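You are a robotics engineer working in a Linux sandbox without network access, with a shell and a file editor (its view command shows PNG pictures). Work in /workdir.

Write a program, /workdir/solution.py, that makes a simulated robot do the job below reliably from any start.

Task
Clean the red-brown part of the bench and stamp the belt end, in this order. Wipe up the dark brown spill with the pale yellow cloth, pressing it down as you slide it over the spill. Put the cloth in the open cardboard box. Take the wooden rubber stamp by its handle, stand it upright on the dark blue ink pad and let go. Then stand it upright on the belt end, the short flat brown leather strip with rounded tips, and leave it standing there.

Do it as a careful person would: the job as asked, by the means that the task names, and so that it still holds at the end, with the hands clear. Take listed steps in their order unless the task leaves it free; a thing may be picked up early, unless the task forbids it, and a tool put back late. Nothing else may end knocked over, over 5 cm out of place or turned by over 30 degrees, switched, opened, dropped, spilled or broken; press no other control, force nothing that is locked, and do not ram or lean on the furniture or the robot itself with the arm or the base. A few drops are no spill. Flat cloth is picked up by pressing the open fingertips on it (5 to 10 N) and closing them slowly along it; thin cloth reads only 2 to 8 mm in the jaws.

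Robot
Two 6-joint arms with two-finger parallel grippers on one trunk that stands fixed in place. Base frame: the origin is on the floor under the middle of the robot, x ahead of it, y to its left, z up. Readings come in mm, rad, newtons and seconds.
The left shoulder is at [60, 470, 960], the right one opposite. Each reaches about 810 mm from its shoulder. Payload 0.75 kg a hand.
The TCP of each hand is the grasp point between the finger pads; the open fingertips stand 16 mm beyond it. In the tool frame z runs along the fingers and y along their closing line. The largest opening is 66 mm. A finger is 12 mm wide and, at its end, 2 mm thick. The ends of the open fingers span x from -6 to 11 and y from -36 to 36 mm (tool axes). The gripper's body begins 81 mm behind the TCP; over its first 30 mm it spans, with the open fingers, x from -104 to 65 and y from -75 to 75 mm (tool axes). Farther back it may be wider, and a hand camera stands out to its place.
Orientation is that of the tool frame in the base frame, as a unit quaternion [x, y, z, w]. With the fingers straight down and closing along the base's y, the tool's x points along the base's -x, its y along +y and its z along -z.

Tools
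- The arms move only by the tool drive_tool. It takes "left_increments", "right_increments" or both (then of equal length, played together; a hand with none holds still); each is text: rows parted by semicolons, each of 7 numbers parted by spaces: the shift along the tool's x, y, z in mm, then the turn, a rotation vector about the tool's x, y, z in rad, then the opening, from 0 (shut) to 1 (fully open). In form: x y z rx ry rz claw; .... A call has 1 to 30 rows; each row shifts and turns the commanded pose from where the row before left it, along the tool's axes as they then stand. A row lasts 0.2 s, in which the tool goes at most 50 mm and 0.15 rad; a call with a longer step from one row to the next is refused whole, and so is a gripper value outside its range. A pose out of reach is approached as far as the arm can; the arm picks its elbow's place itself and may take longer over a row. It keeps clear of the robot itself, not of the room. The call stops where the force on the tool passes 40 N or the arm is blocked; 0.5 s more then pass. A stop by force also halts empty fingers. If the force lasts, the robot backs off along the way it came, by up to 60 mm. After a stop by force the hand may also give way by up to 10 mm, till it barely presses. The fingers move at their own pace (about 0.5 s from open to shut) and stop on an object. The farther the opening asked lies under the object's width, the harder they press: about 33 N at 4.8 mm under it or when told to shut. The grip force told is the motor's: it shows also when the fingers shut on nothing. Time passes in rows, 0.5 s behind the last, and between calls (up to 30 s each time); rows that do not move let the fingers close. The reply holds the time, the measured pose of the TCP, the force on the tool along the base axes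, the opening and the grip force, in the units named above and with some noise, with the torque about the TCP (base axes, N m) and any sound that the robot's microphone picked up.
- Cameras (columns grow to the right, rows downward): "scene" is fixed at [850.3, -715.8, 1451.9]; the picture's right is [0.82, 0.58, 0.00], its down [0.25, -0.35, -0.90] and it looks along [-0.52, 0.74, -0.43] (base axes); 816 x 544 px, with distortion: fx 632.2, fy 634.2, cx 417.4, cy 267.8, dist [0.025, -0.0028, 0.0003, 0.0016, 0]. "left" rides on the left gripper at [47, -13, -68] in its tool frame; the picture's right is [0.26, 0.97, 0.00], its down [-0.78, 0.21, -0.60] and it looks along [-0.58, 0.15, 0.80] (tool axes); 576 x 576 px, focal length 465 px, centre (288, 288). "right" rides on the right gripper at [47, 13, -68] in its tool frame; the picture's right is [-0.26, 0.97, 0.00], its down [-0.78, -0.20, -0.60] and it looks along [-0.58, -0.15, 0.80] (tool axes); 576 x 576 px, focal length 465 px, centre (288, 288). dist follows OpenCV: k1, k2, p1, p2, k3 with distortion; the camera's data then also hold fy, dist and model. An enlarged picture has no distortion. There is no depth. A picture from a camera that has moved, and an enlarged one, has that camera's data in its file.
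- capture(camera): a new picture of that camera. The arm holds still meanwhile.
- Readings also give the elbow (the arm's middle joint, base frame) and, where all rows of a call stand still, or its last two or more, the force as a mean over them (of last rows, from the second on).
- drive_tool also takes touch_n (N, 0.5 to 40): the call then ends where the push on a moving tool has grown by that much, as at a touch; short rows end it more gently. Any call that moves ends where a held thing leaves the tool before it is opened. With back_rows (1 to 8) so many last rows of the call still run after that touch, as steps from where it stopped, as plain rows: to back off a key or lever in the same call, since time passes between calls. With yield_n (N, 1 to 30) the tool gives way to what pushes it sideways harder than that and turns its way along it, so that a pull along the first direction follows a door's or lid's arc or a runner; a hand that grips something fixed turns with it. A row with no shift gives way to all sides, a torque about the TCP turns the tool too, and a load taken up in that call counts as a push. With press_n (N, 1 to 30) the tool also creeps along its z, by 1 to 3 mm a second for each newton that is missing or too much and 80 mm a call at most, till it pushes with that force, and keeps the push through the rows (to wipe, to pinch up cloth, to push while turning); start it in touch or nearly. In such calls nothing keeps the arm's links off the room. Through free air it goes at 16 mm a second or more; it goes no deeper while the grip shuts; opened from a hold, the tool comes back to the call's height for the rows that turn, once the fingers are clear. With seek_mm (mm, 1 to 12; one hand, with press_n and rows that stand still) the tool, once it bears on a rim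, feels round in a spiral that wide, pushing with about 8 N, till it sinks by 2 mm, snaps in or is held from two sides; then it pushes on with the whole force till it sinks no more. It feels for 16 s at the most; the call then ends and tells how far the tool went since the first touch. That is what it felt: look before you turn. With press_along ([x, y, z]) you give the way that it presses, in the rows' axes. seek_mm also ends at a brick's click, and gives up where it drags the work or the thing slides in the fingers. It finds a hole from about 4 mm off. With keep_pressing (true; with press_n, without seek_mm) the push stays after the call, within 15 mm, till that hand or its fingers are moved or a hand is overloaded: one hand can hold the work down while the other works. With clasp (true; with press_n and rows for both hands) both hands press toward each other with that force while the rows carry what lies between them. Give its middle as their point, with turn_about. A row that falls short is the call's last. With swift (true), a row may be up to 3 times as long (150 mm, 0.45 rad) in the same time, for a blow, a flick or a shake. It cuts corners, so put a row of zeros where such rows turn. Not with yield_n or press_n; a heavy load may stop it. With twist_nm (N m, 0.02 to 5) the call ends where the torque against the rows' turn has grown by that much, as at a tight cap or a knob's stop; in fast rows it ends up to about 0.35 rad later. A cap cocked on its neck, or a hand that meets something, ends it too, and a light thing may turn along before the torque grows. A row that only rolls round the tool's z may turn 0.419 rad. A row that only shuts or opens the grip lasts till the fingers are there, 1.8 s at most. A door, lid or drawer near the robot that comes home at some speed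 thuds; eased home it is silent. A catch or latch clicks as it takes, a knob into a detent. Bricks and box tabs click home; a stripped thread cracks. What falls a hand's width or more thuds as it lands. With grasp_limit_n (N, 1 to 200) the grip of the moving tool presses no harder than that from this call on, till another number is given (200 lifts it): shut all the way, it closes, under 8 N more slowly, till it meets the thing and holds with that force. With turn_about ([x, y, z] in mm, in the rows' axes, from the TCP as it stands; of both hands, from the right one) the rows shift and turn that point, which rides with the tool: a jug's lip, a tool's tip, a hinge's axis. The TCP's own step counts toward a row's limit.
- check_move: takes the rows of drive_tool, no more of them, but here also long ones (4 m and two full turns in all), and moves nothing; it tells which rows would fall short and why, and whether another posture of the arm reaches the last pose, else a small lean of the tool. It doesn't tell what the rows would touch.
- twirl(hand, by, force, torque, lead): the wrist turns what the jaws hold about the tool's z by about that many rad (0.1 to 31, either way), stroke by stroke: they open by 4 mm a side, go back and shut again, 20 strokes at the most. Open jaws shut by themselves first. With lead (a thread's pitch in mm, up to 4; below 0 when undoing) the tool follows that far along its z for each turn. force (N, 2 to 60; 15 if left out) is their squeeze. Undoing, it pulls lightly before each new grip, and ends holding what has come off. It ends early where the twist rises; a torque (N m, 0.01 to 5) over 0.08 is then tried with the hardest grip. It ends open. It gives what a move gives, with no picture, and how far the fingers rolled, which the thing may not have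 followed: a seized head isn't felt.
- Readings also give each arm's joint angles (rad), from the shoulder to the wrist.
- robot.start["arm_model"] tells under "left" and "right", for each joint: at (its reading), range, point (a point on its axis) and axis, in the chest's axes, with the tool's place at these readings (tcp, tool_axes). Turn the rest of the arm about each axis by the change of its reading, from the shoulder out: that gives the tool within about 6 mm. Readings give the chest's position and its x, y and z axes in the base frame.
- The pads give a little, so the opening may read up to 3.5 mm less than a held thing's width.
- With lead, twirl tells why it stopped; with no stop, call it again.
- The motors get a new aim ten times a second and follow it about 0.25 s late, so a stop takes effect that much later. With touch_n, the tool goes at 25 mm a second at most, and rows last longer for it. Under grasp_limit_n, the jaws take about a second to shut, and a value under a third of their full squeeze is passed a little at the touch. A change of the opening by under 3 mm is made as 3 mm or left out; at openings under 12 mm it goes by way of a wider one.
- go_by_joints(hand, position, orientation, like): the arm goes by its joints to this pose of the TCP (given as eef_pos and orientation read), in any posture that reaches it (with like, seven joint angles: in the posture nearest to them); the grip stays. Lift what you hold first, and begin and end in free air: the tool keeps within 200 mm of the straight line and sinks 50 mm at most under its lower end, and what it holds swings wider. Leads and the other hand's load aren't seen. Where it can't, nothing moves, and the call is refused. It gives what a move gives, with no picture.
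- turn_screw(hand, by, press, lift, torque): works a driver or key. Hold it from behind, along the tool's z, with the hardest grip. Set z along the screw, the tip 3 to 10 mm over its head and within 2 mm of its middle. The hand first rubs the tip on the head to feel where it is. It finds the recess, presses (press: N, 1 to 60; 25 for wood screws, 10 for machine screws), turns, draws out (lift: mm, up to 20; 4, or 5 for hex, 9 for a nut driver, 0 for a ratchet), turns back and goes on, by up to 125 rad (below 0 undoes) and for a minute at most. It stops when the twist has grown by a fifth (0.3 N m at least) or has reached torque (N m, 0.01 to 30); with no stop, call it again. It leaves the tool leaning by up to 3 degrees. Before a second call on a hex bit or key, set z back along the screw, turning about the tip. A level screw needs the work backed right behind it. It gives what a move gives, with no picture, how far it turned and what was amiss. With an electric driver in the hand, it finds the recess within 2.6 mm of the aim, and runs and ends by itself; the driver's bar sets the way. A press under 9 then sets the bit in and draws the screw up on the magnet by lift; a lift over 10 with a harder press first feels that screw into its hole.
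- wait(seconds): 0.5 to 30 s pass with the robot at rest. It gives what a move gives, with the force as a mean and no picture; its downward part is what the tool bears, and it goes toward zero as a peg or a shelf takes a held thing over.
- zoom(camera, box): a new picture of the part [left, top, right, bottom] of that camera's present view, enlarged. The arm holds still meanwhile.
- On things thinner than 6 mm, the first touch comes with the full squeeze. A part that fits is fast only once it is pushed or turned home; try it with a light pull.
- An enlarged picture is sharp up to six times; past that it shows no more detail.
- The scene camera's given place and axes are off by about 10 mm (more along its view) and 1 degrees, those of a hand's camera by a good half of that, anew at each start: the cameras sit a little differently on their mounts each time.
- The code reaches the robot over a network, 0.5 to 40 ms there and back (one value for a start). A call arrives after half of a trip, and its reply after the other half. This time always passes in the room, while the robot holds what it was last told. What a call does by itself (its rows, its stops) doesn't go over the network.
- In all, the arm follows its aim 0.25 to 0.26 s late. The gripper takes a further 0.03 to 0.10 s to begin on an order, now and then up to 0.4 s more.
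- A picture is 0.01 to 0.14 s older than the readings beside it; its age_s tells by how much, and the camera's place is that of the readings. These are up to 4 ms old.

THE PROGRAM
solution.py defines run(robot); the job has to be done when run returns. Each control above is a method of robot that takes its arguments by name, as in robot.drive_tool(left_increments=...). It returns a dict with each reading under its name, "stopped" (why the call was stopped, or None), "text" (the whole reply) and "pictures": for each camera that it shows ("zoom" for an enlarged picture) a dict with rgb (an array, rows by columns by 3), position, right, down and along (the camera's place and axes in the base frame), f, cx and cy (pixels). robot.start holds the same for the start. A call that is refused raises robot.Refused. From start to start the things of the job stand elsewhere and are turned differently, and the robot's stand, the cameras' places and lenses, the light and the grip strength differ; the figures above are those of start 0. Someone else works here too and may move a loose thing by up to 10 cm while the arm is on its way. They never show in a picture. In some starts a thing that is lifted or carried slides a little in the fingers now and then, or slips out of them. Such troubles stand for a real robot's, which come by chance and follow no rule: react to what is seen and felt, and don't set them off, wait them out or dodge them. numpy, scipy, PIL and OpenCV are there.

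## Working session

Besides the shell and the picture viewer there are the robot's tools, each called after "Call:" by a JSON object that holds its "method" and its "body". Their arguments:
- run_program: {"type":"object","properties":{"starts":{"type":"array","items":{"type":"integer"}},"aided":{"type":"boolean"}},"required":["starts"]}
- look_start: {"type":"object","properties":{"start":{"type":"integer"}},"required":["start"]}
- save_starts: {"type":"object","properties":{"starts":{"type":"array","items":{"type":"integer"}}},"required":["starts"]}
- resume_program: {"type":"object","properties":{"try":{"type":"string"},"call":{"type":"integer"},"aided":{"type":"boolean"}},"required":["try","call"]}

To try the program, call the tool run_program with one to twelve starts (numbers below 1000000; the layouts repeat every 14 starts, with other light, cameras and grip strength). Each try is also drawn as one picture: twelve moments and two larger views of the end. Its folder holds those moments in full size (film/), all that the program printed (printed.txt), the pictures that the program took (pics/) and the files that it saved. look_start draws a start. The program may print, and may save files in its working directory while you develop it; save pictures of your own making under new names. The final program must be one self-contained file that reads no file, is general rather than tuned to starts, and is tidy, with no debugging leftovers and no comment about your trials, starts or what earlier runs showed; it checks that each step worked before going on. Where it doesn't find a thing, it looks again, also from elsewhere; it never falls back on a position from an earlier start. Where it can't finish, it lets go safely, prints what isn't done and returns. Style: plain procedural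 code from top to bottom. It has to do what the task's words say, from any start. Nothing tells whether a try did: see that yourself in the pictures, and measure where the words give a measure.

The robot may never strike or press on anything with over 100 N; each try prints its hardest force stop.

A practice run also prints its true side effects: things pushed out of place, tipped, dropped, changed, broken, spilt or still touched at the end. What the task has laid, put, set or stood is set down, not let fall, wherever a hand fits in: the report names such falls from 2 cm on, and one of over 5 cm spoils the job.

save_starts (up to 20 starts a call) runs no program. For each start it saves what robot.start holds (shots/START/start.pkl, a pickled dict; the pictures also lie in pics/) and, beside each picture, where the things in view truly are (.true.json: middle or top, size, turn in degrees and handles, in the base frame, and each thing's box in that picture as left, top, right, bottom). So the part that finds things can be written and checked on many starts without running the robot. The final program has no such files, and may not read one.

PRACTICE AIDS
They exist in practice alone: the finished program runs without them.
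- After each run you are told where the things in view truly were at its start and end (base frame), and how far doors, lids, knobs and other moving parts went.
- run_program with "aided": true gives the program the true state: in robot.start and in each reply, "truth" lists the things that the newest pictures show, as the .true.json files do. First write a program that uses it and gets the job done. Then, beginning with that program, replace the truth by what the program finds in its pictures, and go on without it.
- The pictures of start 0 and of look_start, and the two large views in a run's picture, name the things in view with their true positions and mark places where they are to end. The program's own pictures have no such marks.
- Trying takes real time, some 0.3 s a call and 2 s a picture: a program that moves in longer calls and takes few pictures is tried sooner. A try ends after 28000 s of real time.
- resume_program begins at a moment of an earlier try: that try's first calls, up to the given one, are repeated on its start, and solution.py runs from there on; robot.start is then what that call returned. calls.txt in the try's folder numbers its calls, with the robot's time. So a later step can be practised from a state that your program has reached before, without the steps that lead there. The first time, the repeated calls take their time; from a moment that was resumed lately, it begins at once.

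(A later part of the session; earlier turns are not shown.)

```bash
cd /workdir/dev && ls && wc -l p*.py && cat build.sh b.sh && cat p1_arm.py p2_cam.py
```

```text
a.jpg
a.png
b.jpg
b.sh
ba.py
ba_003_start0.pkl
ba_003_start1.pkl
base.py
bi.sh
build.sh
cache
cal.pkl
chk.py
e1.py
ed.py
exp1.py
exp2.py
exp3.py
exp4.py
exp5.py
inject.py
kin.py
lay.py
logwrap.py
mkcal.py
o1.txt
o2.txt
off.py
old1
old2
ov0.jpg
ov12.jpg
ov16.jpg
ov4.jpg
ov8.jpg
p1_arm.py
p1_arm.v1
p2_cam.py
p2_cam.v1
p3_see.py
p3_see.v1
p4_look.py
p5_job.py
par.py
par_003_start0.pkl
par_003_start1.pkl
pics.py
pk.py
pv.py
t1.py
t10.py
t11.py
t12.py
t13.py
t14.py
t15.py
t16.py
t17.py
t18.py
t19.py
t2.py
t20.py
t21.py
t22.py
t23.py
t24.py
t25.py
t26.py
t27.py
t28.py
t29.py
t3.py
t30.py
t31.py
t32.py
t33.py
t34.py
t4.py
t5.py
t6.py
t7.py
t8.py
t9.py
tipfit.py
tipfit2.py
tipfit3.py
tipfit4.py
tips.pkl
tips3.pkl
tmp2.py
tmp_inject.py
tmpk.py
util.py
v1.py
v2.py
v3.py
v4.py
  228 p1_arm.py
  143 p2_cam.py
  329 p3_see.py
  188 p4_look.py
  489 p5_job.py
   43 par.py
   12 pics.py
   12 pk.py
   16 pv.py
 1460 total
#!/bin/bash
# usage: build.sh part1 part2 ...  -> /workdir/solution.py
cd /workdir/dev; cat "$@" > ../solution.py; python -m py_compile ../solution.py && wc -l ../solution.py
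cd /workdir/dev && ./build.sh p1_arm.py p2_cam.py p3_see.py p4_look.py p5_job.py logwrap.py
"""Wipe up the spill, put the cloth in the box, ink the stamp and stand it on the belt end.

The left arm does the job. It first looks the bench over, and the wood grain and its own fingertips
in those pictures tell it the errors of its joints, of its camera's mount and of the bench's height.
All poses below are in the base frame with these errors taken out; lengths are in mm, angles in rad.
"""
from contextlib import suppress
from itertools import product
from types import SimpleNamespace

import cv2
import numpy as np
from scipy.ndimage import gaussian_filter1d, median_filter
from scipy.optimize import least_squares
from scipy.spatial.distance import cdist
from scipy.spatial.transform import Rotation

UP = np.array([0.0, 0.0, 1.0])

# The arm.
JOINTS = [0, 1, 3, 4, 5, 6]                 # the six of the seven readings that move
OPENING = 66.0
TIP = 16.0                                  # from the TCP to the fingertips
HAND = 200.0                                # from the wrist to the TCP
EASY_STRETCH, FULL_STRETCH = 574.0, 592.0   # from the shoulder to the wrist
ELBOW_BENT = 0.3                            # the elbow joint stays above this
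SAG = np.array([0.0, -0.020, -0.004, 0.0, -0.003, 0.0])           # a joint's aim less its angle
FRICTION = np.array([0.003, 0.017, 0.007, 0.004, 0.004, 0.003])   # how far a joint trails its aim
WIDTHS = {"cloth": (0.8, 16.0), "stamp": (11.0, 31.0)}            # what the jaws read on a thing


class GiveUp(Exception):
    """A step can't be finished."""


class Slipped(GiveUp):
    """What the hand held has left it."""


def turn(vector):
    return cv2.Rodrigues(np.asarray(vector, float))[0]


def turn_between(a, b):
    """The rotation vector, in base axes, that turns the axes a into the axes b."""
    return Rotation.from_matrix(b @ a.T).as_rotvec()


def heading(angle):
    return np.array([np.cos(angle), np.sin(angle), 0.0])


def wrap(angle, period):
    return (angle + period / 2) % period - period / 2


# ---------------------------------------------------------------- the arm

def make_rig(robot):
    """All that the program knows about the robot and the bench."""
    model, chest = robot.start["arm_model"]["left"], np.array(robot.start["chest position"])
    axes = np.array(model["axis"])[JOINTS]
    points = np.array(model["point"])[JOINTS] + chest
    rig = SimpleNamespace(
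        robot=robot, reading=robot.start, claw=1.0, trail=np.zeros(6), offsets=np.zeros(6),
        home=np.array(model["at"])[JOINTS], limits=np.array(model["range"])[JOINTS],
        axes=axes / np.linalg.norm(axes, axis=1, keepdims=True), points=points, shoulder=points[1],
        home_tcp=np.array(model["tcp"]) + chest,
        home_axes=Rotation.from_matrix(np.array(model["tool_axes"]).T).as_matrix(),
        bench=BENCH_GUESS, wood=None, scene=robot.start["pictures"]["scene"], things={},
        load=None, held=None, came_from=None)
    place, axes = camera_of(robot.start["pictures"]["left"])
    tcp, tool = forward(rig, read_joints(rig))[:2]
    rig.mount = rig.given_mount = (tool.T @ (place - tcp), tool.T @ axes)
    return rig


def forward(rig, joints):
    """The TCP, the tool's axes and the Jacobian at these joint angles."""
    rotation, shift, axes, points = np.eye(3), np.zeros(3), [], []
    for axis, point, angle in zip(rig.axes, rig.points, joints - rig.home):
        axes.append(rotation @ axis)
        points.append(rotation @ point + shift)
        step = turn(axis * angle)
        shift = shift + rotation @ (point - step @ point)
        rotation = rotation @ step
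    tcp, axes = rotation @ rig.home_tcp + shift, np.array(axes)
    return tcp, rotation @ rig.home_axes, np.vstack([np.cross(axes, tcp - np.array(points)).T, axes.T])


def inverse(rig, tcp, tool, joints):
    """The joint angles near the given ones that reach the pose, or come nearest to it."""
    joints = np.array(joints, float)
    for _ in range(40):
        at, axes, jacobian = forward(rig, joints)
        step = np.linalg.lstsq(jacobian, np.r_[tcp - at, turn_between(axes, tool)], rcond=None)[0]
        joints += step * min(1.0, 0.3 / (np.abs(step).max() + 1e-12))
        joints[2] = max(joints[2], ELBOW_BENT)
        if np.abs(step).max() < 1e-5:
            break
    return joints


def read_joints(rig):
    """The motors' angles, from the pose reading, which has more digits than theirs."""
    reading = rig.reading
    tool = Rotation.from_quat(reading["left_orientation"]).as_matrix()
    return inverse(rig, np.array(reading["left_eef_pos"]), tool, np.array(reading["left_joint angles"])[JOINTS])


def hand_pose(rig):
    return forward(rig, read_joints(rig) + rig.offsets)[:2]


def bearing(rig, point):
    return np.arctan2(point[1] - rig.shoulder[1], point[0] - rig.shoulder[0])


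def tool_axes(rig, point, lean=0.0, roll=0.0):
    """Fingers down at the point, leaning away from the shoulder and rolled about themselves."""
    return turn(UP * bearing(rig, point)) @ turn([0, np.pi - lean, 0]) @ turn([0, 0, roll])


def stretch(rig, tcp, tool):
    return np.linalg.norm(tcp - HAND * tool[:, 2] - rig.shoulder)


def in_reach(rig, tcp, tool):
    return stretch(rig, tcp, tool) <= EASY_STRETCH


def suits_joints(rig, tcp, tool):
    """Whether the arm reaches the pose with its wrist bent and no joint at its limit."""
    joints = inverse(rig, tcp, tool, rig.home)
    return in_reach(rig, tcp, tool) and joints[4] > 0.3 and np.all(np.abs(joints - rig.limits.mean(axis=1))
                                                                  < np.ptp(rig.limits, axis=1) / 2 - 0.15)


def jaws_hold(rig, name):
    return WIDTHS[name][0] < rig.reading["left_width"] < WIDTHS[name][1]


def take_reading(rig, reading):
    """Keeps the reading, and notes where the load is if it has left the hand."""
    rig.reading = reading
    if rig.load and not jaws_hold(rig, rig.load):
        name, rig.load = rig.load, None
        rig.things[name].place = np.r_[hand_pose(rig)[0][:2], rig.bench]
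        note("SLIPPED", name)
        raise Slipped(f"the {name} has slipped out of the hand")


def drive(rig, rows, **options):
    """Plays rows of shift, turn and opening; returns why they were stopped, or None."""
    for first in range(0, len(rows), 30):
        text = "; ".join(" ".join(f"{value:.5f}" for value in row) for row in rows[first:first + 30])
        reading = rig.robot.drive_tool(left_increments=text, **options)
        rig.claw = rows[first:first + 30][-1][6]
        if reading["stopped"]:
            rig.trail = -SAG
        take_reading(rig, reading)
        if reading["stopped"]:
            return reading["stopped"]
    return None


def work_claw(rig, openings, **options):
    return drive(rig, [[0] * 6 + [opening] for opening in openings], **options)


def pressing(rig, force):
    """The options of a call that presses straight down."""
    tool = Rotation.from_quat(rig.reading["left_orientation"]).as_matrix()
    return {"press_n": force, "press_along": (tool.T @ -UP).tolist()}


def follow(rig, poses, step=30.0, **options):
    """Moves straight from pose to pose, aiming each joint ahead by as much as it trails."""
    start = joints = read_joints(rig)
    trail = rig.trail.copy()
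    aims = [forward(rig, joints + SAG + trail)[:2]]
    at, axes = hand_pose(rig)
    for tcp, tool in poses:
        rotation = turn_between(axes, tool)
        count = int(np.ceil(max(np.linalg.norm(tcp - at) / step, np.linalg.norm(rotation) / 0.1, 1e-3)))
        for part in np.arange(1, count + 1) / count:
            ahead = inverse(rig, at + part * (tcp - at), turn(part * rotation) @ axes,
                            joints + rig.offsets) - rig.offsets
            friction = FRICTION * [1, np.linalg.norm((at + part * (tcp - at) - rig.shoulder)[:2]) / 440, 1, 1, 1, 1]
            trail = np.clip(trail + 12 * (ahead - joints), -friction, friction)
            joints = ahead
            aims.append(forward(rig, joints + SAG + trail)[:2])
        at, axes = tcp, tool
    rows = []
    for (a, a_axes), (b, b_axes) in zip(aims, aims[1:]):
        shift, rotation = a_axes.T @ (b - a), a_axes.T @ turn_between(a_axes, b_axes)
        count = int(max(np.linalg.norm(shift) / 48, np.linalg.norm(rotation) / 0.14)) + 1
        for k in range(count):
            rows.append([*turn(-rotation * k / count) @ shift / count, *rotation / count, rig.claw])
    stopped = drive(rig, rows, **options)
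    if not stopped:
        reached = read_joints(rig)
        short = np.where(np.abs(reached - start) < 0.002, joints - reached, 0.0)
        rig.trail = np.clip(trail + short, -friction, friction)
    return stopped


def go(rig, tcp, tool, step=30.0):
    """Moves through free air. The joints' friction alone can stop a call, above all with the arm stretched."""
    for stops in range(8):
        if not follow(rig, [(tcp, tool)], step):
            return
        if stops and stretch(rig, *hand_pose(rig)) < EASY_STRETCH - 15:
            break
        step = min(step, 8.0)
    raise GiveUp("the arm is held up on its way")


def move(rig, tcp, tool, within, step):
    """Goes to the pose and corrects till the hand is that near it, as far as the joints' friction allows."""
    for _ in range(6):
        go(rig, tcp, tool, step)
        at, axes = hand_pose(rig)
        if np.linalg.norm(tcp - at) <= within and np.linalg.norm(turn_between(axes, tool)) < 0.012 * within:
            return
        step = min(step, 8.0)


# ---------------------------------------------------------------- pictures and calibration

BENCH_GUESS = 885.0
MAP_CORNER, MAP_SIZE = np.array([180.0, -280.0]), np.array([760.0, 860.0])   # what the arm can reach
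TIP_CORNERS = np.array([[8.0, -33.2, TIP], [-1.7, -33.2, TIP], [8.0, 33.2, TIP], [-1.7, 33.2, TIP]])


def camera_of(picture):
    axes = np.array([picture["right"], picture["down"], picture["along"]], float).T
    return np.array(picture["position"], float), Rotation.from_matrix(axes).as_matrix()


def make_view(picture, place, axes):
    lens = np.array([[picture["f"], 0, picture["cx"] - 0.5], [0, picture["f"], picture["cy"] - 0.5], [0, 0, 1]])
    rgb = np.ascontiguousarray(picture["rgb"][:, :, :3])
    return SimpleNamespace(rgb=rgb, lens=lens, place=place, axes=axes, clear=np.ones(rgb.shape[:2], np.uint8))


def project(view, points):
    pixels = (points - view.place) @ view.axes @ view.lens.T
    return pixels[..., :2] / np.maximum(pixels[..., 2:], 1e-6)


def cast(view, pixels, z):
    """Where the rays through the pixels meet the level plane at z."""
    rays = np.c_[pixels, np.ones(len(pixels))] @ np.linalg.inv(view.lens).T @ view.axes.T
    return view.place + rays * ((z - view.place[2]) / rays[:, 2:])


def from_above(view, image, z, scale, corner=MAP_CORNER, size=MAP_SIZE):
    """The image laid on the level plane at z, at scale mm a pixel; columns run along x, rows along y."""
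    x, y, height = view.place
    to_pixels = view.lens @ view.axes.T @ [[scale, 0, corner[0] - x], [0, scale, corner[1] - y], [0, 0, z - height]]
    columns, rows = (size / scale).astype(int)
    laid = cv2.warpPerspective(image, to_pixels, (columns, rows), flags=cv2.INTER_LINEAR | cv2.WARP_INVERSE_MAP)
    laid[np.add.outer(to_pixels[2, 1] * np.arange(rows), to_pixels[2, 0] * np.arange(columns)) + to_pixels[2, 2] <= 0] = 0
    return laid


def disc(diameter):
    return cv2.getStructuringElement(cv2.MORPH_ELLIPSE, (int(diameter) | 1, int(diameter) | 1))


def find_grain(rig, view):
    """Marks the features of the red-brown wood in the view."""
    scale = 0.8
    rgb = from_above(view, view.rgb, rig.bench, scale).astype(np.float32) + 1
    wood = ((rgb[..., 0] > 60) & (rgb[..., 1] < 0.72 * rgb[..., 0])).astype(np.uint8)
    wood = cv2.erode(cv2.morphologyEx(wood, cv2.MORPH_CLOSE, disc(7)), disc(11))
    grey = np.log(rgb[..., 0] + rgb[..., 1])
    grey = 128 + 600 * (cv2.GaussianBlur(grey, (0, 0), 0.8) - cv2.GaussianBlur(grey, (0, 0), 8))
    sift = cv2.SIFT_create(contrastThreshold=0.03, edgeThreshold=12)
    keys, view.marks = sift.detectAndCompute(np.clip(grey, 0, 255).astype(np.uint8), wood)
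    view.spots = np.array([key.pt for key in keys]).reshape(-1, 2) * scale + MAP_CORNER
    view.pixels = project(view, np.c_[view.spots, np.full(len(keys), rig.bench)])


def match_grain(a, b):
    """The pixels of both views that show the same spots of the bench, or None."""
    if min(len(a.spots), len(b.spots)) < 20:
        return None
    near = (cdist(a.spots, b.spots) < 90).astype(np.uint8)
    found = cv2.BFMatcher().knnMatch(a.marks, b.marks, k=2, mask=near)
    pairs = np.array([(m[0].queryIdx, m[0].trainIdx) for m in found
                      if len(m) == 2 and m[0].distance < 0.8 * m[1].distance])
    if len(pairs) < 20:
        return None
    _, agree = cv2.findHomography(a.spots[pairs[:, 0]], b.spots[pairs[:, 1]], cv2.RANSAC, 1.0)
    if agree is None or agree.sum() < 20:
        return None
    pairs = pairs[agree[:, 0] > 0]
    pairs = pairs[::len(pairs) // 80 + 1]
    return a.pixels[pairs[:, 0]], b.pixels[pairs[:, 1]]


def find_fingertips(views):
    """The four corners of the open fingers' tips; the fingers are dark in every view."""
    bright = cv2.GaussianBlur(np.max([view.rgb[..., 0] for view in views], axis=0), (0, 0), 0.7)
    level = (np.percentile(bright, 8) + np.percentile(bright, 60)) / 2
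    dark = cv2.morphologyEx((bright < level).astype(np.uint8), cv2.MORPH_OPEN, disc(3))
    _, labels = cv2.connectedComponents(dark)
    corners = []
    for column, ways in ((2, [(1, -0.8), (1, 0.27)]), (-3, [(-0.45, -1), (-1, -0.15)])):
        along_edge = labels[:, column][labels[:, column] > 0]
        if not len(along_edge):
            return None
        finger = (labels == np.bincount(along_edge).argmax()).astype(np.uint8)
        outline = max(cv2.findContours(finger, cv2.RETR_EXTERNAL, cv2.CHAIN_APPROX_NONE)[0], key=len)[:, 0]
        for way in np.array(ways):
            out = outline @ way / np.linalg.norm(way)
            corners.append(outline[out > out.max() - 0.7].mean(axis=0))
            outline = outline[np.linalg.norm(outline - corners[-1], axis=1) < 90]
    return np.array(corners)


def calibrate(rig, views):
    """Fits the joints' offsets, the camera's mount and the bench's height to the views; returns whether they fit."""
    for view in views:
        find_grain(rig, view)
    matches = [(a, b, match_grain(a, b)) for i, a in enumerate(views) for b in views[:i]]
    matches = [(a, b, *pixels) for a, b, pixels in matches if pixels]
    corners = find_fingertips(views)
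    if len(matches) < 8 or corners is None:
        return False
    mount_place, mount_axes = rig.given_mount
    spread = np.r_[np.radians([0.01, 0.4, 0.5, 2, 2, 3]), 8, 8, 8, np.radians([0.5, 0.5, 0.5]), 30]

    def misfit(errors, tolerance):
        change = errors * spread
        rig.offsets, rig.bench = change[:6], BENCH_GUESS + change[12]
        rig.mount = (mount_place + change[6:9], turn(change[9:12]) @ mount_axes)
        for view in views:
            view.place, view.axes = hand_camera(rig, view.joints)
        in_tool = SimpleNamespace(lens=views[0].lens, place=rig.mount[0], axes=rig.mount[1])
        grain = np.vstack([project(b, cast(a, in_a, rig.bench)) - in_b for a, b, in_a, in_b in matches])
        grain /= (1 + (grain / tolerance) ** 2) ** 0.4
        return np.r_[errors, (project(in_tool, TIP_CORNERS) - corners).ravel() / 0.7, grain.ravel() / 1.5]

    errors = np.zeros(13)
    for tolerance in (100.0, 1.0):
        errors = least_squares(misfit, errors, args=(tolerance,), max_nfev=12).x
    left_over = np.abs(misfit(errors, 1.0))
    if np.median(left_over[21:]) > 0.5 or left_over[13:21].max() > 10:
        rig.offsets, rig.bench, rig.mount = np.zeros(6), BENCH_GUESS, rig.given_mount
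        return False
    rig.wood = np.median([a.rgb[row, column] for a, _, in_a, _ in matches for column, row in in_a.astype(int)], axis=0)
    return True


def hand_camera(rig, joints):
    tcp, tool = forward(rig, joints + rig.offsets)[:2]
    return tcp + tool @ rig.mount[0], tool @ rig.mount[1]


def hand_view(rig, picture):
    place, axes = camera_of(picture)
    tool = axes @ rig.given_mount[1].T
    joints = inverse(rig, place - tool @ rig.given_mount[0], tool, read_joints(rig))
    view = make_view(picture, *hand_camera(rig, joints))
    view.joints, view.width = joints, rig.reading["left_width"]
    return view
```

```bash
cd /workdir/dev && cat p3_see.py
```

```text
# ---------------------------------------------------------------- finding the things

def plate(length, width, z, rounding=1.0):
    """Points round a level rectangle with rounded corners."""
    angles = np.radians(np.add.outer([0, 90, 180, 270], np.linspace(0, 90, 5)))
    centres = np.array([[1, 1], [-1, 1], [-1, -1], [1, -1]]) * [length / 2 - rounding, width / 2 - rounding]
    points = (centres[:, None] + rounding * np.dstack([np.cos(angles), np.sin(angles)])).reshape(-1, 2)
    return np.c_[points, np.full(len(points), z)]


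def block(*limits):
    """Points all through a block with these limits in x, y and z."""
    steps = [np.linspace(low, high, int(np.ceil((high - low) / 10)) + 1) for low, high in limits]
    return np.stack(np.meshgrid(*steps), axis=-1).reshape(-1, 3)


def turned_piece(*profile):
    return np.vstack([plate(2 * radius, 2 * radius, z, radius) for z, radius in profile])


WOOD, WOOD_HUE = np.array([1.0, 0.575, 0.37]), 18.0
FARTHEST = 850.0                            # from the shoulder to a thing
GRID = 2                                    # the size of a cell of the map
SEARCH = 40                                 # pixels to both sides of an outline in which it is looked for

# Each thing's size, the face by which it is searched for and that face's colour, the convex parts that it is
# fitted by and the colour that ends at their outline, and the least score of a true fit.
SHAPES = {
    "box": SimpleNamespace(
        size=(200, 140, 70), face=plate(198, 138, 70), colour="tan",
        parts=[plate(198, 138, 70)], rim="tan", score=0.52),
    "pad": SimpleNamespace(
        size=(90, 60, 14), face=plate(78.5, 48.5, 13), colour="blue",
        parts=[np.vstack([plate(88.5, 58.5, 2), plate(88.5, 58.5, 9.5), plate(85, 55, 13)])], rim="cool", score=0.55),
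    "belt": SimpleNamespace(
        size=(160, 38, 4), face=plate(160, 38, 4, 13.5), colour="smooth",
        parts=[plate(160, 38, 4, 13.5)], rim="smooth", score=0.38),
    "stamp": SimpleNamespace(
        size=(62, 30, 78), face=plate(62, 30, 19), colour="tan",
        parts=[np.vstack([plate(62, 30, 4, 2), plate(62, 30, 19, 2)]), turned_piece((19, 8), (34, 6.5)),
               turned_piece((34, 6.5), (50, 8)), turned_piece((50, 8), (62, 14), (72, 13), (78, 4))],
        rim="tan", score=0.5),
}
STAMP_SIDE = SimpleNamespace(size=(62, 15, 30), face=plate(62, 15, 30), colour="tan")   # uppermost when it has fallen
TOPS = {"pad": 13.0, "belt": 4.0}           # how high the stamp stands on them

# What has no fixed shape: its colour, the colour of its core, its least width in cells and the core's least area.
PATCHES = {"cloth": ("yellow", "yellow", 9, 1200), "spill": ("trace", "spill", 5, 80)}


def ramp(value, low, high):
    return np.clip((value - low) / (high - low), 0, 1).astype(np.float32)


def against_wood(layer, wooden):
    """The layer less what it is on the wood round about."""
    coarse = np.where(wooden, layer, np.median(layer[wooden]) if wooden.any() else 0)[8::16, 8::16]
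    return layer - cv2.resize(median_filter(coarse, 13), layer.shape[::-1])


def describe(view, wood):
    """Adds maps of edges and colours to the view, after balancing its colours by that of the wood."""
    rgb = np.minimum(cv2.GaussianBlur(view.rgb * np.float32(WOOD * wood[0] / wood), (0, 0), 1.0), 255)
    red, green, blue = rgb.transpose(2, 0, 1)
    chroma = rgb.max(axis=2) - rgb.min(axis=2)
    hue = np.degrees(np.arctan2(1.732 * (green - blue), 2 * red - green - blue)) - WOOD_HUE
    wooden = (np.abs(hue) < 5) & (chroma > 45)
    wood_red = np.median(red[wooden]) if wooden.sum() > 2000 else wood[0]
    greenness = np.log((green + 5) / (red + 5) / WOOD[1])
    tinge = [against_wood(np.log((channel + 5) / (red + 5)), wooden) for channel in (green, blue)]
    channels = np.dstack([np.log(rgb + 20), np.clip(hue, -15, 30) * ramp(chroma, 10, 40) / 25])
    slope = (cv2.Sobel(channels, -1, 1, 0) + 1j * cv2.Sobel(channels, -1, 0, 1)) / 8
    view.edges = np.complex64((slope ** 2).sum(axis=2) / ((np.abs(slope) ** 2).sum(axis=2) + 0.03 ** 2))
    grain = np.hypot(*(cv2.GaussianBlur(part, (0, 0), 3) for part in (view.edges.real, view.edges.imag)))
    view.colours = {
        "wood": ramp(np.abs(hue), 8, 5) * ramp(chroma, 15, 30),
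        "smooth": ramp(grain, 0.18, 0.07) * ramp(np.abs(hue), 9, 5) * ramp(chroma, 20, 35),
        "tan": ramp(hue, 3, 8) * np.maximum(ramp(hue, 32, 24), ramp(red, 238, 250)) * ramp(chroma, 15, 30),
        "blue": ramp(blue / (red + 5), 1.0, 1.3) * ramp(blue, 20, 35),
        "yellow": ramp(hue, 14, 19) * ramp(hue, 65, 55) * ramp(greenness, 0.32, 0.4) * ramp(red / wood_red, 0.3, 0.5),
        "spill": ramp(greenness, -0.25, -0.42) * ramp(np.abs(hue), 14, 10),
        "trace": ramp(tinge[0], -0.08, -0.15) * ramp(tinge[1], -0.22, -0.38) * ramp(np.abs(hue), 14, 10),
        "cool": ramp(blue / (red + 5), 0.55, 0.75),
        "reddish": ramp(np.abs(hue), 20, 14) * ramp(chroma, 10, 20)}
    black = (red < 0.42 * wood_red) & (chroma < 0.2 * wood_red) & (view.colours["blue"] < 0.3)
    _, labels = cv2.connectedComponents(cv2.morphologyEx(black.astype(np.uint8), cv2.MORPH_OPEN, disc(21)))
    fingers = np.isin(labels, labels[:, [0, -1]]) & (labels > 0)
    view.clear = 1 - cv2.dilate(fingers.astype(np.float32), disc(9))
    return view


def merged(views, layers, z):
    """The mean of the views' layers on the level plane at z; it is 0 where no view shows the plane."""
    stacks = [np.float32(np.dstack([*maps, view.clear]) * view.clear[..., None]) for view, maps in zip(views, layers)]
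    total = sum(from_above(view, stack, z, 1.0) for view, stack in zip(views, stacks))
    total = cv2.blur(total, (3, 3))[::GRID, ::GRID]
    return total[..., :-1] / np.maximum(total[..., -1:], 1)


def level_edges(view):
    """The view's edges with their directions as they run on a level plane."""
    rows, columns = np.indices(view.edges.shape)
    across = np.exp(0.5j * np.angle(view.edges))
    lines = np.dstack([across.real, across.imag, -across.real * columns - across.imag * rows])
    normals = lines @ view.lens @ view.axes.T
    return np.abs(view.edges) * np.exp(2j * np.arctan2(normals[..., 1], normals[..., 0]))


def round_hull(pixels, points, step):
    """Evenly spaced points round the convex hull of the pixels, and the outward directions there."""
    order = cv2.convexHull(pixels.astype(np.float32), returnPoints=False)[:, 0]
    order = np.r_[order, order[0]]
    sides = np.diff(pixels[order], axis=0) @ [1, 1j]
    ends = np.r_[0, np.cumsum(np.linalg.norm(np.diff(points[order], axis=0), axis=1))]
    stops = np.arange(step / 2, ends[-1], step)
    between = np.array([np.interp(stops, ends, coordinate) for coordinate in points[order].T]).T
    return between, (-1j * sides / np.abs(sides))[np.searchsorted(ends, stops) - 1], pixels[order].astype(np.float32)


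def balanced(outward):
    """Weights by which the short sides of an outline count as much as the long ones."""
    weights = 1 / (np.outer(outward, outward.conj()).real ** 8).sum(axis=1)
    return weights / weights.sum()


def likely_poses(rig, views, shape, z):
    """The poses on the bench at which the shape's face best matches the views' edges and colour."""
    layers = [(edges.real, edges.imag, view.colours[shape.colour]) for view in views for edges in [level_edges(view)]]
    maps = cv2.GaussianBlur(merged(views, layers, z + shape.face[0, 2]), (0, 0), 0.7)
    half = int(np.hypot(*shape.size[:2]) / 4) + 3
    points, outward, hull = round_hull(shape.face[:, :2] / 2, shape.face[:, :2] / 2, 0.5)
    weights = balanced(outward)
    best, best_yaw = np.full(maps.shape[:2], -9.0), np.zeros(maps.shape[:2])
    for yaw in np.arange(0, np.pi, 2.5 / half):
        rotation, edges = turn(UP * yaw)[:2, :2], weights * (outward * np.exp(1j * yaw)) ** 2
        kernels = np.zeros((3, 2 * half + 1, 2 * half + 1), np.float32)
        for kernel, part in zip(kernels, (edges.real, edges.imag)):
            np.add.at(kernel, tuple(np.round(points @ rotation.T + half).astype(int).T[::-1]), part)
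        cv2.fillConvexPoly(kernels[2], np.round(hull @ rotation.T + half).astype(np.int32), 1 / cv2.contourArea(hull))
        *outline, colour = [cv2.filter2D(maps[..., k], -1, kernels[k], borderType=cv2.BORDER_CONSTANT) for k in range(3)]
        match = (sum(outline) + 0.3 * colour) * ramp(colour, 0, 0.4)
        best_yaw[match > best], best = yaw, np.maximum(match, best)
    best[rig.inland < -45] = -9.0
    poses = []
    for _ in range(5):
        row, column = np.unravel_index(best.argmax(), best.shape)
        poses.append(standing([*MAP_CORNER + [GRID * column, GRID * row], z], best_yaw[row, column]))
        cv2.circle(best, (int(column), int(row)), 6, -9.0, -1)
    return poses


def sample(layer, pixels):
    """The layer's values at pixels that are given as complex numbers."""
    return cv2.remap(layer, np.float32(pixels.real), np.float32(pixels.imag), cv2.INTER_LINEAR)


def evidence(view, shape, place, axes):
    """The points of the shape's outline that the view shows, their outward directions and weights, and how
    much the picture looks like that outline at each pixel's step along these directions."""
    parts = [place + part @ axes.T for part in shape.parts]
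    if ((np.vstack(parts) - view.place) @ view.axes[:, 2]).min() < 20:
        return None
    hulls = [round_hull(project(view, part), part, sum(shape.size[:2]) / 50) for part in parts]
    points, outward = (np.concatenate(column) for column in list(zip(*hulls))[:2])
    pixels = project(view, points)
    outer = np.array([all(cv2.pointPolygonTest(hull, pixel, True) < 0.5 for _, _, hull in hulls)
                      for pixel in pixels.tolist()])
    points, outward = points[outer], outward[outer]
    lines = (pixels[outer] @ [1, 1j])[:, None] + outward[:, None] * np.arange(-SEARCH - 3, SEARCH + 4)
    edges = sample(view.edges.real, lines) + 1j * sample(view.edges.imag, lines)
    colour, clear = sample(view.colours[shape.rim], lines), sample(view.clear, lines)[:, 3:-3]
    match = clear * (0.7 * (edges / outward[:, None] ** 2).real[:, 3:-3] + 0.3 * (colour[:, :-6] - colour[:, 6:]))
    shown = clear[:, SEARCH] > 0.9
    return (points[shown], outward[shown], balanced(outward)[shown], match[shown]) if shown.sum() > 5 else None


def share(views, colour, points, if_hidden=0.0):
    """How much of that colour the views show at the points."""
    seen = [(sample(view.colours[colour], pixels), sample(view.clear, pixels))
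            for view in views for pixels in [(project(view, points) @ [1, 1j])[:, None]]]
    count = sum(clear.sum() for _, clear in seen)
    return sum((value * clear).sum() for value, clear in seen) / count if count > 6 else if_hidden


def fit(views, shape, place, axes, spread):
    """Shifts and turns the shape, by about the spread, till its outline lies best on the views."""
    chance = np.random.default_rng(0)
    for scale in (1, 0.6, 0.35, 0.2, 0.1, 0.05):
        changes = chance.normal(size=(600, 6)) * spread * scale
        changes[0] = 0
        scores, seen = np.zeros(len(changes)), [0.0]
        middle = place + axes[:, 2] * shape.size[2] / 2
        for view, found in [(view, evidence(view, shape, place, axes)) for view in views]:
            if found:
                points, outward, weights, match = found
                moves = [*np.eye(3), *(np.cross(axis, points - middle) for axis in np.eye(3))]
                slopes = [(project(view, points + 0.01 * move) - project(view, points)) @ [1, 1j] for move in moves]
                shifts = changes @ (slopes / outward).real / 0.01
                match = gaussian_filter1d(match, 0.3 + min(0.25 * shifts.std(), 8), axis=1)
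                steps = np.clip(np.round(shifts).astype(int) + SEARCH, 0, 2 * SEARCH)
                scores += match[np.arange(len(points)), steps] @ weights
                seen.append(weights.sum())
        change = changes[np.argsort(-scores, kind="stable")[:6]].mean(axis=0) if sum(seen) else np.zeros(6)
        place, axes = middle + change[:3] + turn(change[3:]) @ (place - middle), turn(change[3:]) @ axes
    x, y, z = shape.face.max(axis=0) * [0.8, 0.5, 1]
    inside = block((-x, x), (-y, y), (z, z))
    colour = share(views, shape.colour, place + inside @ axes.T, if_hidden=0.7)
    score = scores.max() / max(sum(seen), 0.2)
    return SimpleNamespace(place=place, axes=axes, score=score, seen=max(seen), colour=colour)


def map_worktop(rig, views):
    """Notes for each place on the map how far inside the red-brown part of the bench it lies."""
    wood = np.uint8(colour_map(views, "wood", rig.bench) > 0.45)
    hull = cv2.convexHull(cv2.findNonZero(cv2.morphologyEx(wood, cv2.MORPH_OPEN, disc(15))))
    top = cv2.fillConvexPoly(np.zeros(wood.shape, np.uint8), hull, 1)
    rig.inland = GRID * (cv2.distanceTransform(top, cv2.DIST_L2, 3) - cv2.distanceTransform(1 - top, cv2.DIST_L2, 3))


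def colour_map(views, colour, z):
    return merged(views, [[view.colours[colour]] for view in views], z)[..., 0]


def patches(mask, narrowest):
    """The mask's patches, numbered from 1, without what is narrower than so many cells."""
    mask = cv2.morphologyEx(np.uint8(mask), cv2.MORPH_CLOSE, disc(3))
    return cv2.connectedComponents(cv2.morphologyEx(mask, cv2.MORPH_OPEN, disc(narrowest)))[1]


def places_of(rig, mask):
    cells = np.argwhere(mask)[:, ::-1]
    return np.c_[MAP_CORNER + GRID * cells, np.full(len(cells), rig.bench)]


def standing(place, yaw):
    return np.array(place, float), turn(UP * yaw)


def upright(axes):
    return axes[2, 2] > 0.7


def without(views, rig, names):
    """The views with those things' pictures marked as hidden."""
    views = [SimpleNamespace(**{**vars(view), "clear": view.clear.copy()}) for view in views]
    for name in set(names) & set(rig.things):
        thing, shape = rig.things[name], SHAPES[name]
        for part in shape.parts if name == "stamp" else [np.vstack([shape.face, shape.face * [1, 1, 0]])]:
            points = thing.place + part @ thing.axes.T
            for view in views:
                if ((points - view.place) @ view.axes[:, 2]).min() > 20:
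                    hull = cv2.convexHull(np.int32(project(view, points)))
                    cv2.polylines(cv2.fillConvexPoly(view.clear, hull, 0), [hull], True, 0, 5)
    return views


def find_patch(rig, views, name):
    """The cloth or the spill, in reach and with wood round it: its middle and the places that it covers, or None."""
    colour, core, narrowest, least_area = PATCHES[name]
    views = without(views, rig, ["box", "stamp"])
    labels = patches((colour_map(views, colour, rig.bench) > 0.5) & (rig.inland > 4), narrowest)
    areas = np.bincount(labels.ravel(), (colour_map(views, core, rig.bench) * (labels > 0)).ravel()) * GRID ** 2
    for label in np.argsort(-areas)[:np.sum(areas > least_area)]:
        patch = np.uint8(labels == label)
        places, ring = places_of(rig, patch), places_of(rig, cv2.dilate(patch, disc(15)) > cv2.dilate(patch, disc(5)))
        note("patch " + name, places.mean(axis=0), areas[label], share(views, "wood", ring))
        if np.linalg.norm(places.mean(axis=0) - rig.shoulder) < FARTHEST and share(views, "wood", ring) > 0.4:
            return SimpleNamespace(place=places.mean(axis=0), places=places)
    return None


def find_draped_cloth(rig, views):
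    """The cloth, if it hangs over the box's rim: the places there that it covers, and their middle; or None."""
    if "box" not in rig.things:
        return None
    box, face = rig.things["box"], SHAPES["box"].face
    rim = box.place + round_hull(face[:, :2], face, 4)[0] @ box.axes.T
    yellow = cv2.erode(colour_map(views, "yellow", rim[0, 2]), disc(5))
    places = rim[sample(yellow, (rim[:, :2] - MAP_CORNER) @ [[1], [1j]] / GRID)[:, 0] > 0.03]
    note("draped", len(places))
    return SimpleNamespace(place=places.mean(axis=0), places=places) if len(places) > 5 else None


def support(rig, place):
    """The height of what a thing at this place would stand on."""
    tops = [top for name, top in TOPS.items() if name in rig.things and np.all(
        np.abs((place - rig.things[name].place) @ rig.things[name].axes)[:2] < np.array(SHAPES[name].size[:2]) / 2)]
    return rig.bench + max(tops, default=0.0)


def refit(rig, views, name, place, axes, least_colour=0.4):
    """The thing as the views show it near that pose, or None."""
    shape = SHAPES[name]
    spread, least_score = np.array([2.5, 2.5, 0, 0, 0, 4 / shape.size[0]]), shape.score
    if name != "stamp":
        views = without(views, rig, ["stamp"])
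    elif upright(axes):
        place = np.r_[place[:2], support(rig, place)]
    else:
        spread, least_score = np.array([3, 3, 1.5, 0.08, 0.08, 0.1]), 0.57
    found = fit(views, shape, place, axes, spread)
    return found if found.score > least_score and found.seen > 0.55 and found.colour > least_colour else None


def best_of(candidates):
    return max(filter(None, candidates), key=lambda thing: thing.score * np.sqrt(thing.seen), default=None)


def fallen_poses(rig, views):
    """The likely poses of the stamp, if it lies on its side."""
    poses = likely_poses(rig, without(views, rig, ["box"]), STAMP_SIDE, rig.bench)
    poses = [(place, axes @ turn(UP * flip) @ turn([-np.pi / 2, 0, 0])) for place, axes in poses for flip in (0, np.pi)]
    return [(place + 15 * UP - 11.5 * axes[:, 2], axes) for place, axes in poses]


def search(rig, views, name):
    """The thing, wherever on the bench the views show it, or None."""
    if name == "cloth":
        return find_draped_cloth(rig, views) or find_patch(rig, views, name)
    if name == "spill":
        return find_patch(rig, views, name)
    levels = [0.0, TOPS["pad"]] if name == "stamp" and "pad" in rig.things else [0.0]
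    poses = [pose for level in levels for pose in likely_poses(rig, views, SHAPES[name], rig.bench + level)]
    found = best_of(refit(rig, views, name, *pose, least_colour=0.6) for pose in poses)
    if name == "stamp" and not found:
        return best_of(refit(rig, views, name, *pose) for pose in fallen_poses(rig, views))
    return found
```

```bash
cd /workdir/dev && cat p4_look.py
```

```text
# ---------------------------------------------------------------- keeping clear

CLEAR = 115.0                               # how high over the bench the hand travels
CLOTH_CLEAR = 190.0                         # the same with the cloth hanging from it
LEAST_GAP = 6.0                             # between the hand and a thing that it isn't to touch


def finger(width, side):
    z = np.linspace(-65, TIP, 10)
    slices = zip(z, np.interp(z, [-40, TIP], [25, 5.5]), np.interp(z, [-65, TIP], [28, 2.5]))
    return np.vstack([block((3 - wide, 3 + wide), (width / 2, width / 2 + thick), (z, z))
                      for z, wide, thick in slices]) * [1, side, 1]


FINGERTIP = np.array([3.0, 0.0, TIP])
BODY = np.vstack([block((-20, 20), (-75, 75), (-90, -65)), block((35, 62), (-26, 0), (-90, -58)),
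                  block((-104, 65), (-25, 25), (-116, -81)), block((-45, 45), (-45, 45), (-200, -116))[::3]])


def hand_points(width):
    return np.vstack([finger(width, 1), finger(width, -1), BODY])


def gap_to(rig, names, points):
    """How near the points come to these things; the box is hollow."""
    gap = np.inf
    for name in set(names) & set(rig.things):
        local = (points - rig.things[name].place) @ rig.things[name].axes
        for length, width, height in [(62, 30, 20), (28, 28, 78)] if name == "stamp" else [SHAPES[name].size]:
            out = np.abs(local[:, :2]) - [length / 2, width / 2]
            aside = np.hypot(*np.maximum(out, 0).T) + (np.maximum(-out.max(axis=1), 0) if name == "box" else 0)
            gap = min(gap, np.hypot(aside, np.maximum(local[:, 2] - height, 0)).min(initial=np.inf))
    return gap


def posture(rig, tips, width, rolls=(0,), margin=22.0):
    """The plainest axes of the tool in which the fingertips reach all the points with the hand clear of
    the things: their cost, the gap that is left, and the axes."""
    hand, best = hand_points(width), (np.inf, -np.inf, None)
    for lean, swing, roll in product(range(0, 66, 3), (0, -15, 15, -30, 30, -45, 45, -60, 60), rolls):
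        cost = 0.3 * lean + 0.12 * abs(swing) + 0.08 * abs(roll)
        if cost >= best[0]:
            continue
        tool = turn(UP * np.radians(swing)) @ tool_axes(rig, np.mean(tips, axis=0), *np.radians([lean, roll]))
        tcps = np.array(tips) - tool @ FINGERTIP
        reach = max(stretch(rig, tcp, tool) for tcp in tcps)
        if reach <= FULL_STRETCH:
            points = hand @ tool.T
            low = points[points[:, 2] + tcps[:, 2].min() < rig.bench + CLEAR]
            gap = min(gap_to(rig, ["stamp", "box", "pad"], (tcps[:, None] + low).reshape(-1, 3)),
                      tcps[:, 2].min() + (BODY @ tool[2]).min() - rig.bench)
            cost += 2 * max(margin - gap, 0) + 0.5 * max(reach - EASY_STRETCH, 0)
            if gap >= LEAST_GAP and cost < best[0]:
                best = (cost, gap, tool)
    return best


def lifted(rig, tcp, tool, height):
    """The pose over this one in which all of the hand is that high over the bench; it leans as the reach asks."""
    tip, hand, outward = tcp + tool @ FINGERTIP, hand_points(OPENING), heading(bearing(rig, tcp))
    for lean, back in [(lean, 0) for lean in range(0, 31, 2)] + [(30, back) for back in range(10, 300, 10)]:
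        axes = turn(np.cross(outward, UP) * np.radians(lean)) @ tool
        at = tip - axes @ FINGERTIP - back * outward
        at[2] = max(at[2], rig.bench + height - (hand @ axes[2]).min())
        if in_reach(rig, at, axes):
            return at, axes
    raise GiveUp("a place is out of reach")


def rise(rig, height=CLEAR, step=20.0):
    tcp, tool = hand_pose(rig)
    if tcp[2] + (hand_points(OPENING) @ tool[2]).min() < rig.bench + height - 8:
        go(rig, *lifted(rig, tcp, tool, height), step)


def travel(rig, tcp, tool, height=CLEAR):
    """Goes up and across, till the hand is over the pose."""
    rise(rig, height)
    go(rig, *lifted(rig, tcp, tool, height))


# ---------------------------------------------------------------- looking

# Bearing from the shoulder, distance from it, height over the bench, lean and roll; angles in degrees.
TOUR = np.array([(-28, 290, 295, 0, 0), (-52, 300, 275, 0, -10), (-47, 430, 245, 0, 10), (-45, 520, 225, 25, 0),
                 (-35, 440, 215, 0, 50), (-18, 430, 235, -5, 0), (-30, 400, 205, 0, -35)])
TOUR_SHIFTS = [(0, 0, 0, 0, 0), (12, 20, 0, 10, -15), (-10, -10, -10, 4, 20)]
OPEN_PIXEL, CORNER_PIXEL = (290, 200), (85, 90)   # free in the picture with the hand open, and with it full


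def snap(rig):
    take_reading(rig, rig.robot.wait(seconds=0.5))
    return hand_view(rig, rig.robot.capture(camera="left")["pictures"]["left"])


def look(rig):
    return describe(snap(rig), rig.wood)


def tour_pose(rig, stop):
    tcp = rig.shoulder * [1, 1, 0] + stop[1] * heading(np.radians(stop[0])) + UP * (rig.bench + stop[2])
    return tcp, tool_axes(rig, tcp, *np.radians(stop[3:]))


def survey(rig, names):
    """Looks the bench over, and again from other places while one of these things is missing."""
    earlier = [] if rig.wood is not None else [hand_view(rig, rig.robot.start["pictures"]["left"])]
    missing = list(names)
    for shift in TOUR_SHIFTS:
        views = []
        for stop in TOUR + shift:
            travel(rig, *tour_pose(rig, stop))
            views.append(snap(rig))
        if rig.wood is None:
            earlier += views
            if not calibrate(rig, earlier):
                continue
            views = [describe(view, rig.wood) for view in earlier]
            map_worktop(rig, views)
        else:
            views = [describe(view, rig.wood) for view in views]
        for name in list(missing):
            rig.things.pop(name, None)
            found = search(rig, views, name)
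            if found:
                rig.things[name] = found
                missing.remove(name)
        if not missing:
            return
    raise GiveUp(f"not found: {', '.join(missing)}")


def look_at(rig, point, distance, pixel=OPEN_PIXEL, roll=0.0, height=CLEAR):
    """A view that has the point at that pixel, from about that far."""
    picture = rig.robot.start["pictures"]["left"]
    ray = rig.mount[1] @ [pixel[0] - picture["cx"], pixel[1] - picture["cy"], picture["f"]]
    hand = hand_points(OPENING)
    for lean in np.radians(np.arange(0, 60, 2)):
        tool = tool_axes(rig, point, lean, roll)
        along = tool @ ray / np.linalg.norm(ray)
        tcp = point - tool @ rig.mount[0] - distance * along
        tcp += along / along[2] * max(0, rig.bench + height - tcp[2] - (hand @ tool[2]).min())
        if in_reach(rig, tcp, tool):
            break
    travel(rig, tcp, tool, height)
    return look(rig)


def recognise(rig, view, name):
    """The thing in this view, where it was last seen or elsewhere, or None."""
    last = rig.things[name]
    if name in PATCHES:
        return search(rig, [view], name)
    same = refit(rig, [view], name, last.place, last.axes)
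    return same if same and same.score > 0.85 * last.score else best_of([same, search(rig, [view], name)])


def locate(rig, name):
    """Looks at the thing from near by, till it is seen where it was seen before."""
    for attempt in range(5):
        last = rig.things[name]
        distance = {"box": 340, "belt": 290, "cloth": 280}.get(name, 250)
        found = recognise(rig, look_at(rig, last.place, distance, roll=(0, 0.4, -0.4)[attempt % 3]), name)
        note("locate " + name, found and found.place - last.place, found and np.array([getattr(found, k, 0) for k in ("score", "seen", "colour")], float))
        if not found:
            survey(rig, [name])
            continue
        rig.things[name] = found
        if np.linalg.norm(found.place - last.place) < 12:
            return found
    raise GiveUp(f"the {name} can't be made out")


def scene_picture(rig):
    take_reading(rig, rig.robot.wait(seconds=1.0))
    return rig.robot.capture(camera="scene")["pictures"]["scene"]


def box_has_stayed(rig):
    """Whether the fixed camera still shows the box's edges where it showed them the last time."""
    box, face = rig.things["box"], SHAPES["box"].face
    earlier, rig.scene = rig.scene, scene_picture(rig)
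    before, now = (describe(make_view(picture, *camera_of(picture)), 200 * WOOD) for picture in (earlier, rig.scene))
    hull = cv2.convexHull(np.int32(project(now, box.place + np.vstack([face, face * [1, 1, 0]]) @ box.axes.T)))
    inside = cv2.fillConvexPoly(np.zeros(now.edges.shape, np.uint8), hull, 1) > 0
    kept = np.vdot(before.edges[inside], now.edges[inside]).real / np.vdot(before.edges[inside], before.edges[inside]).real
    note("box kept", kept)
    return kept > 0.6
```

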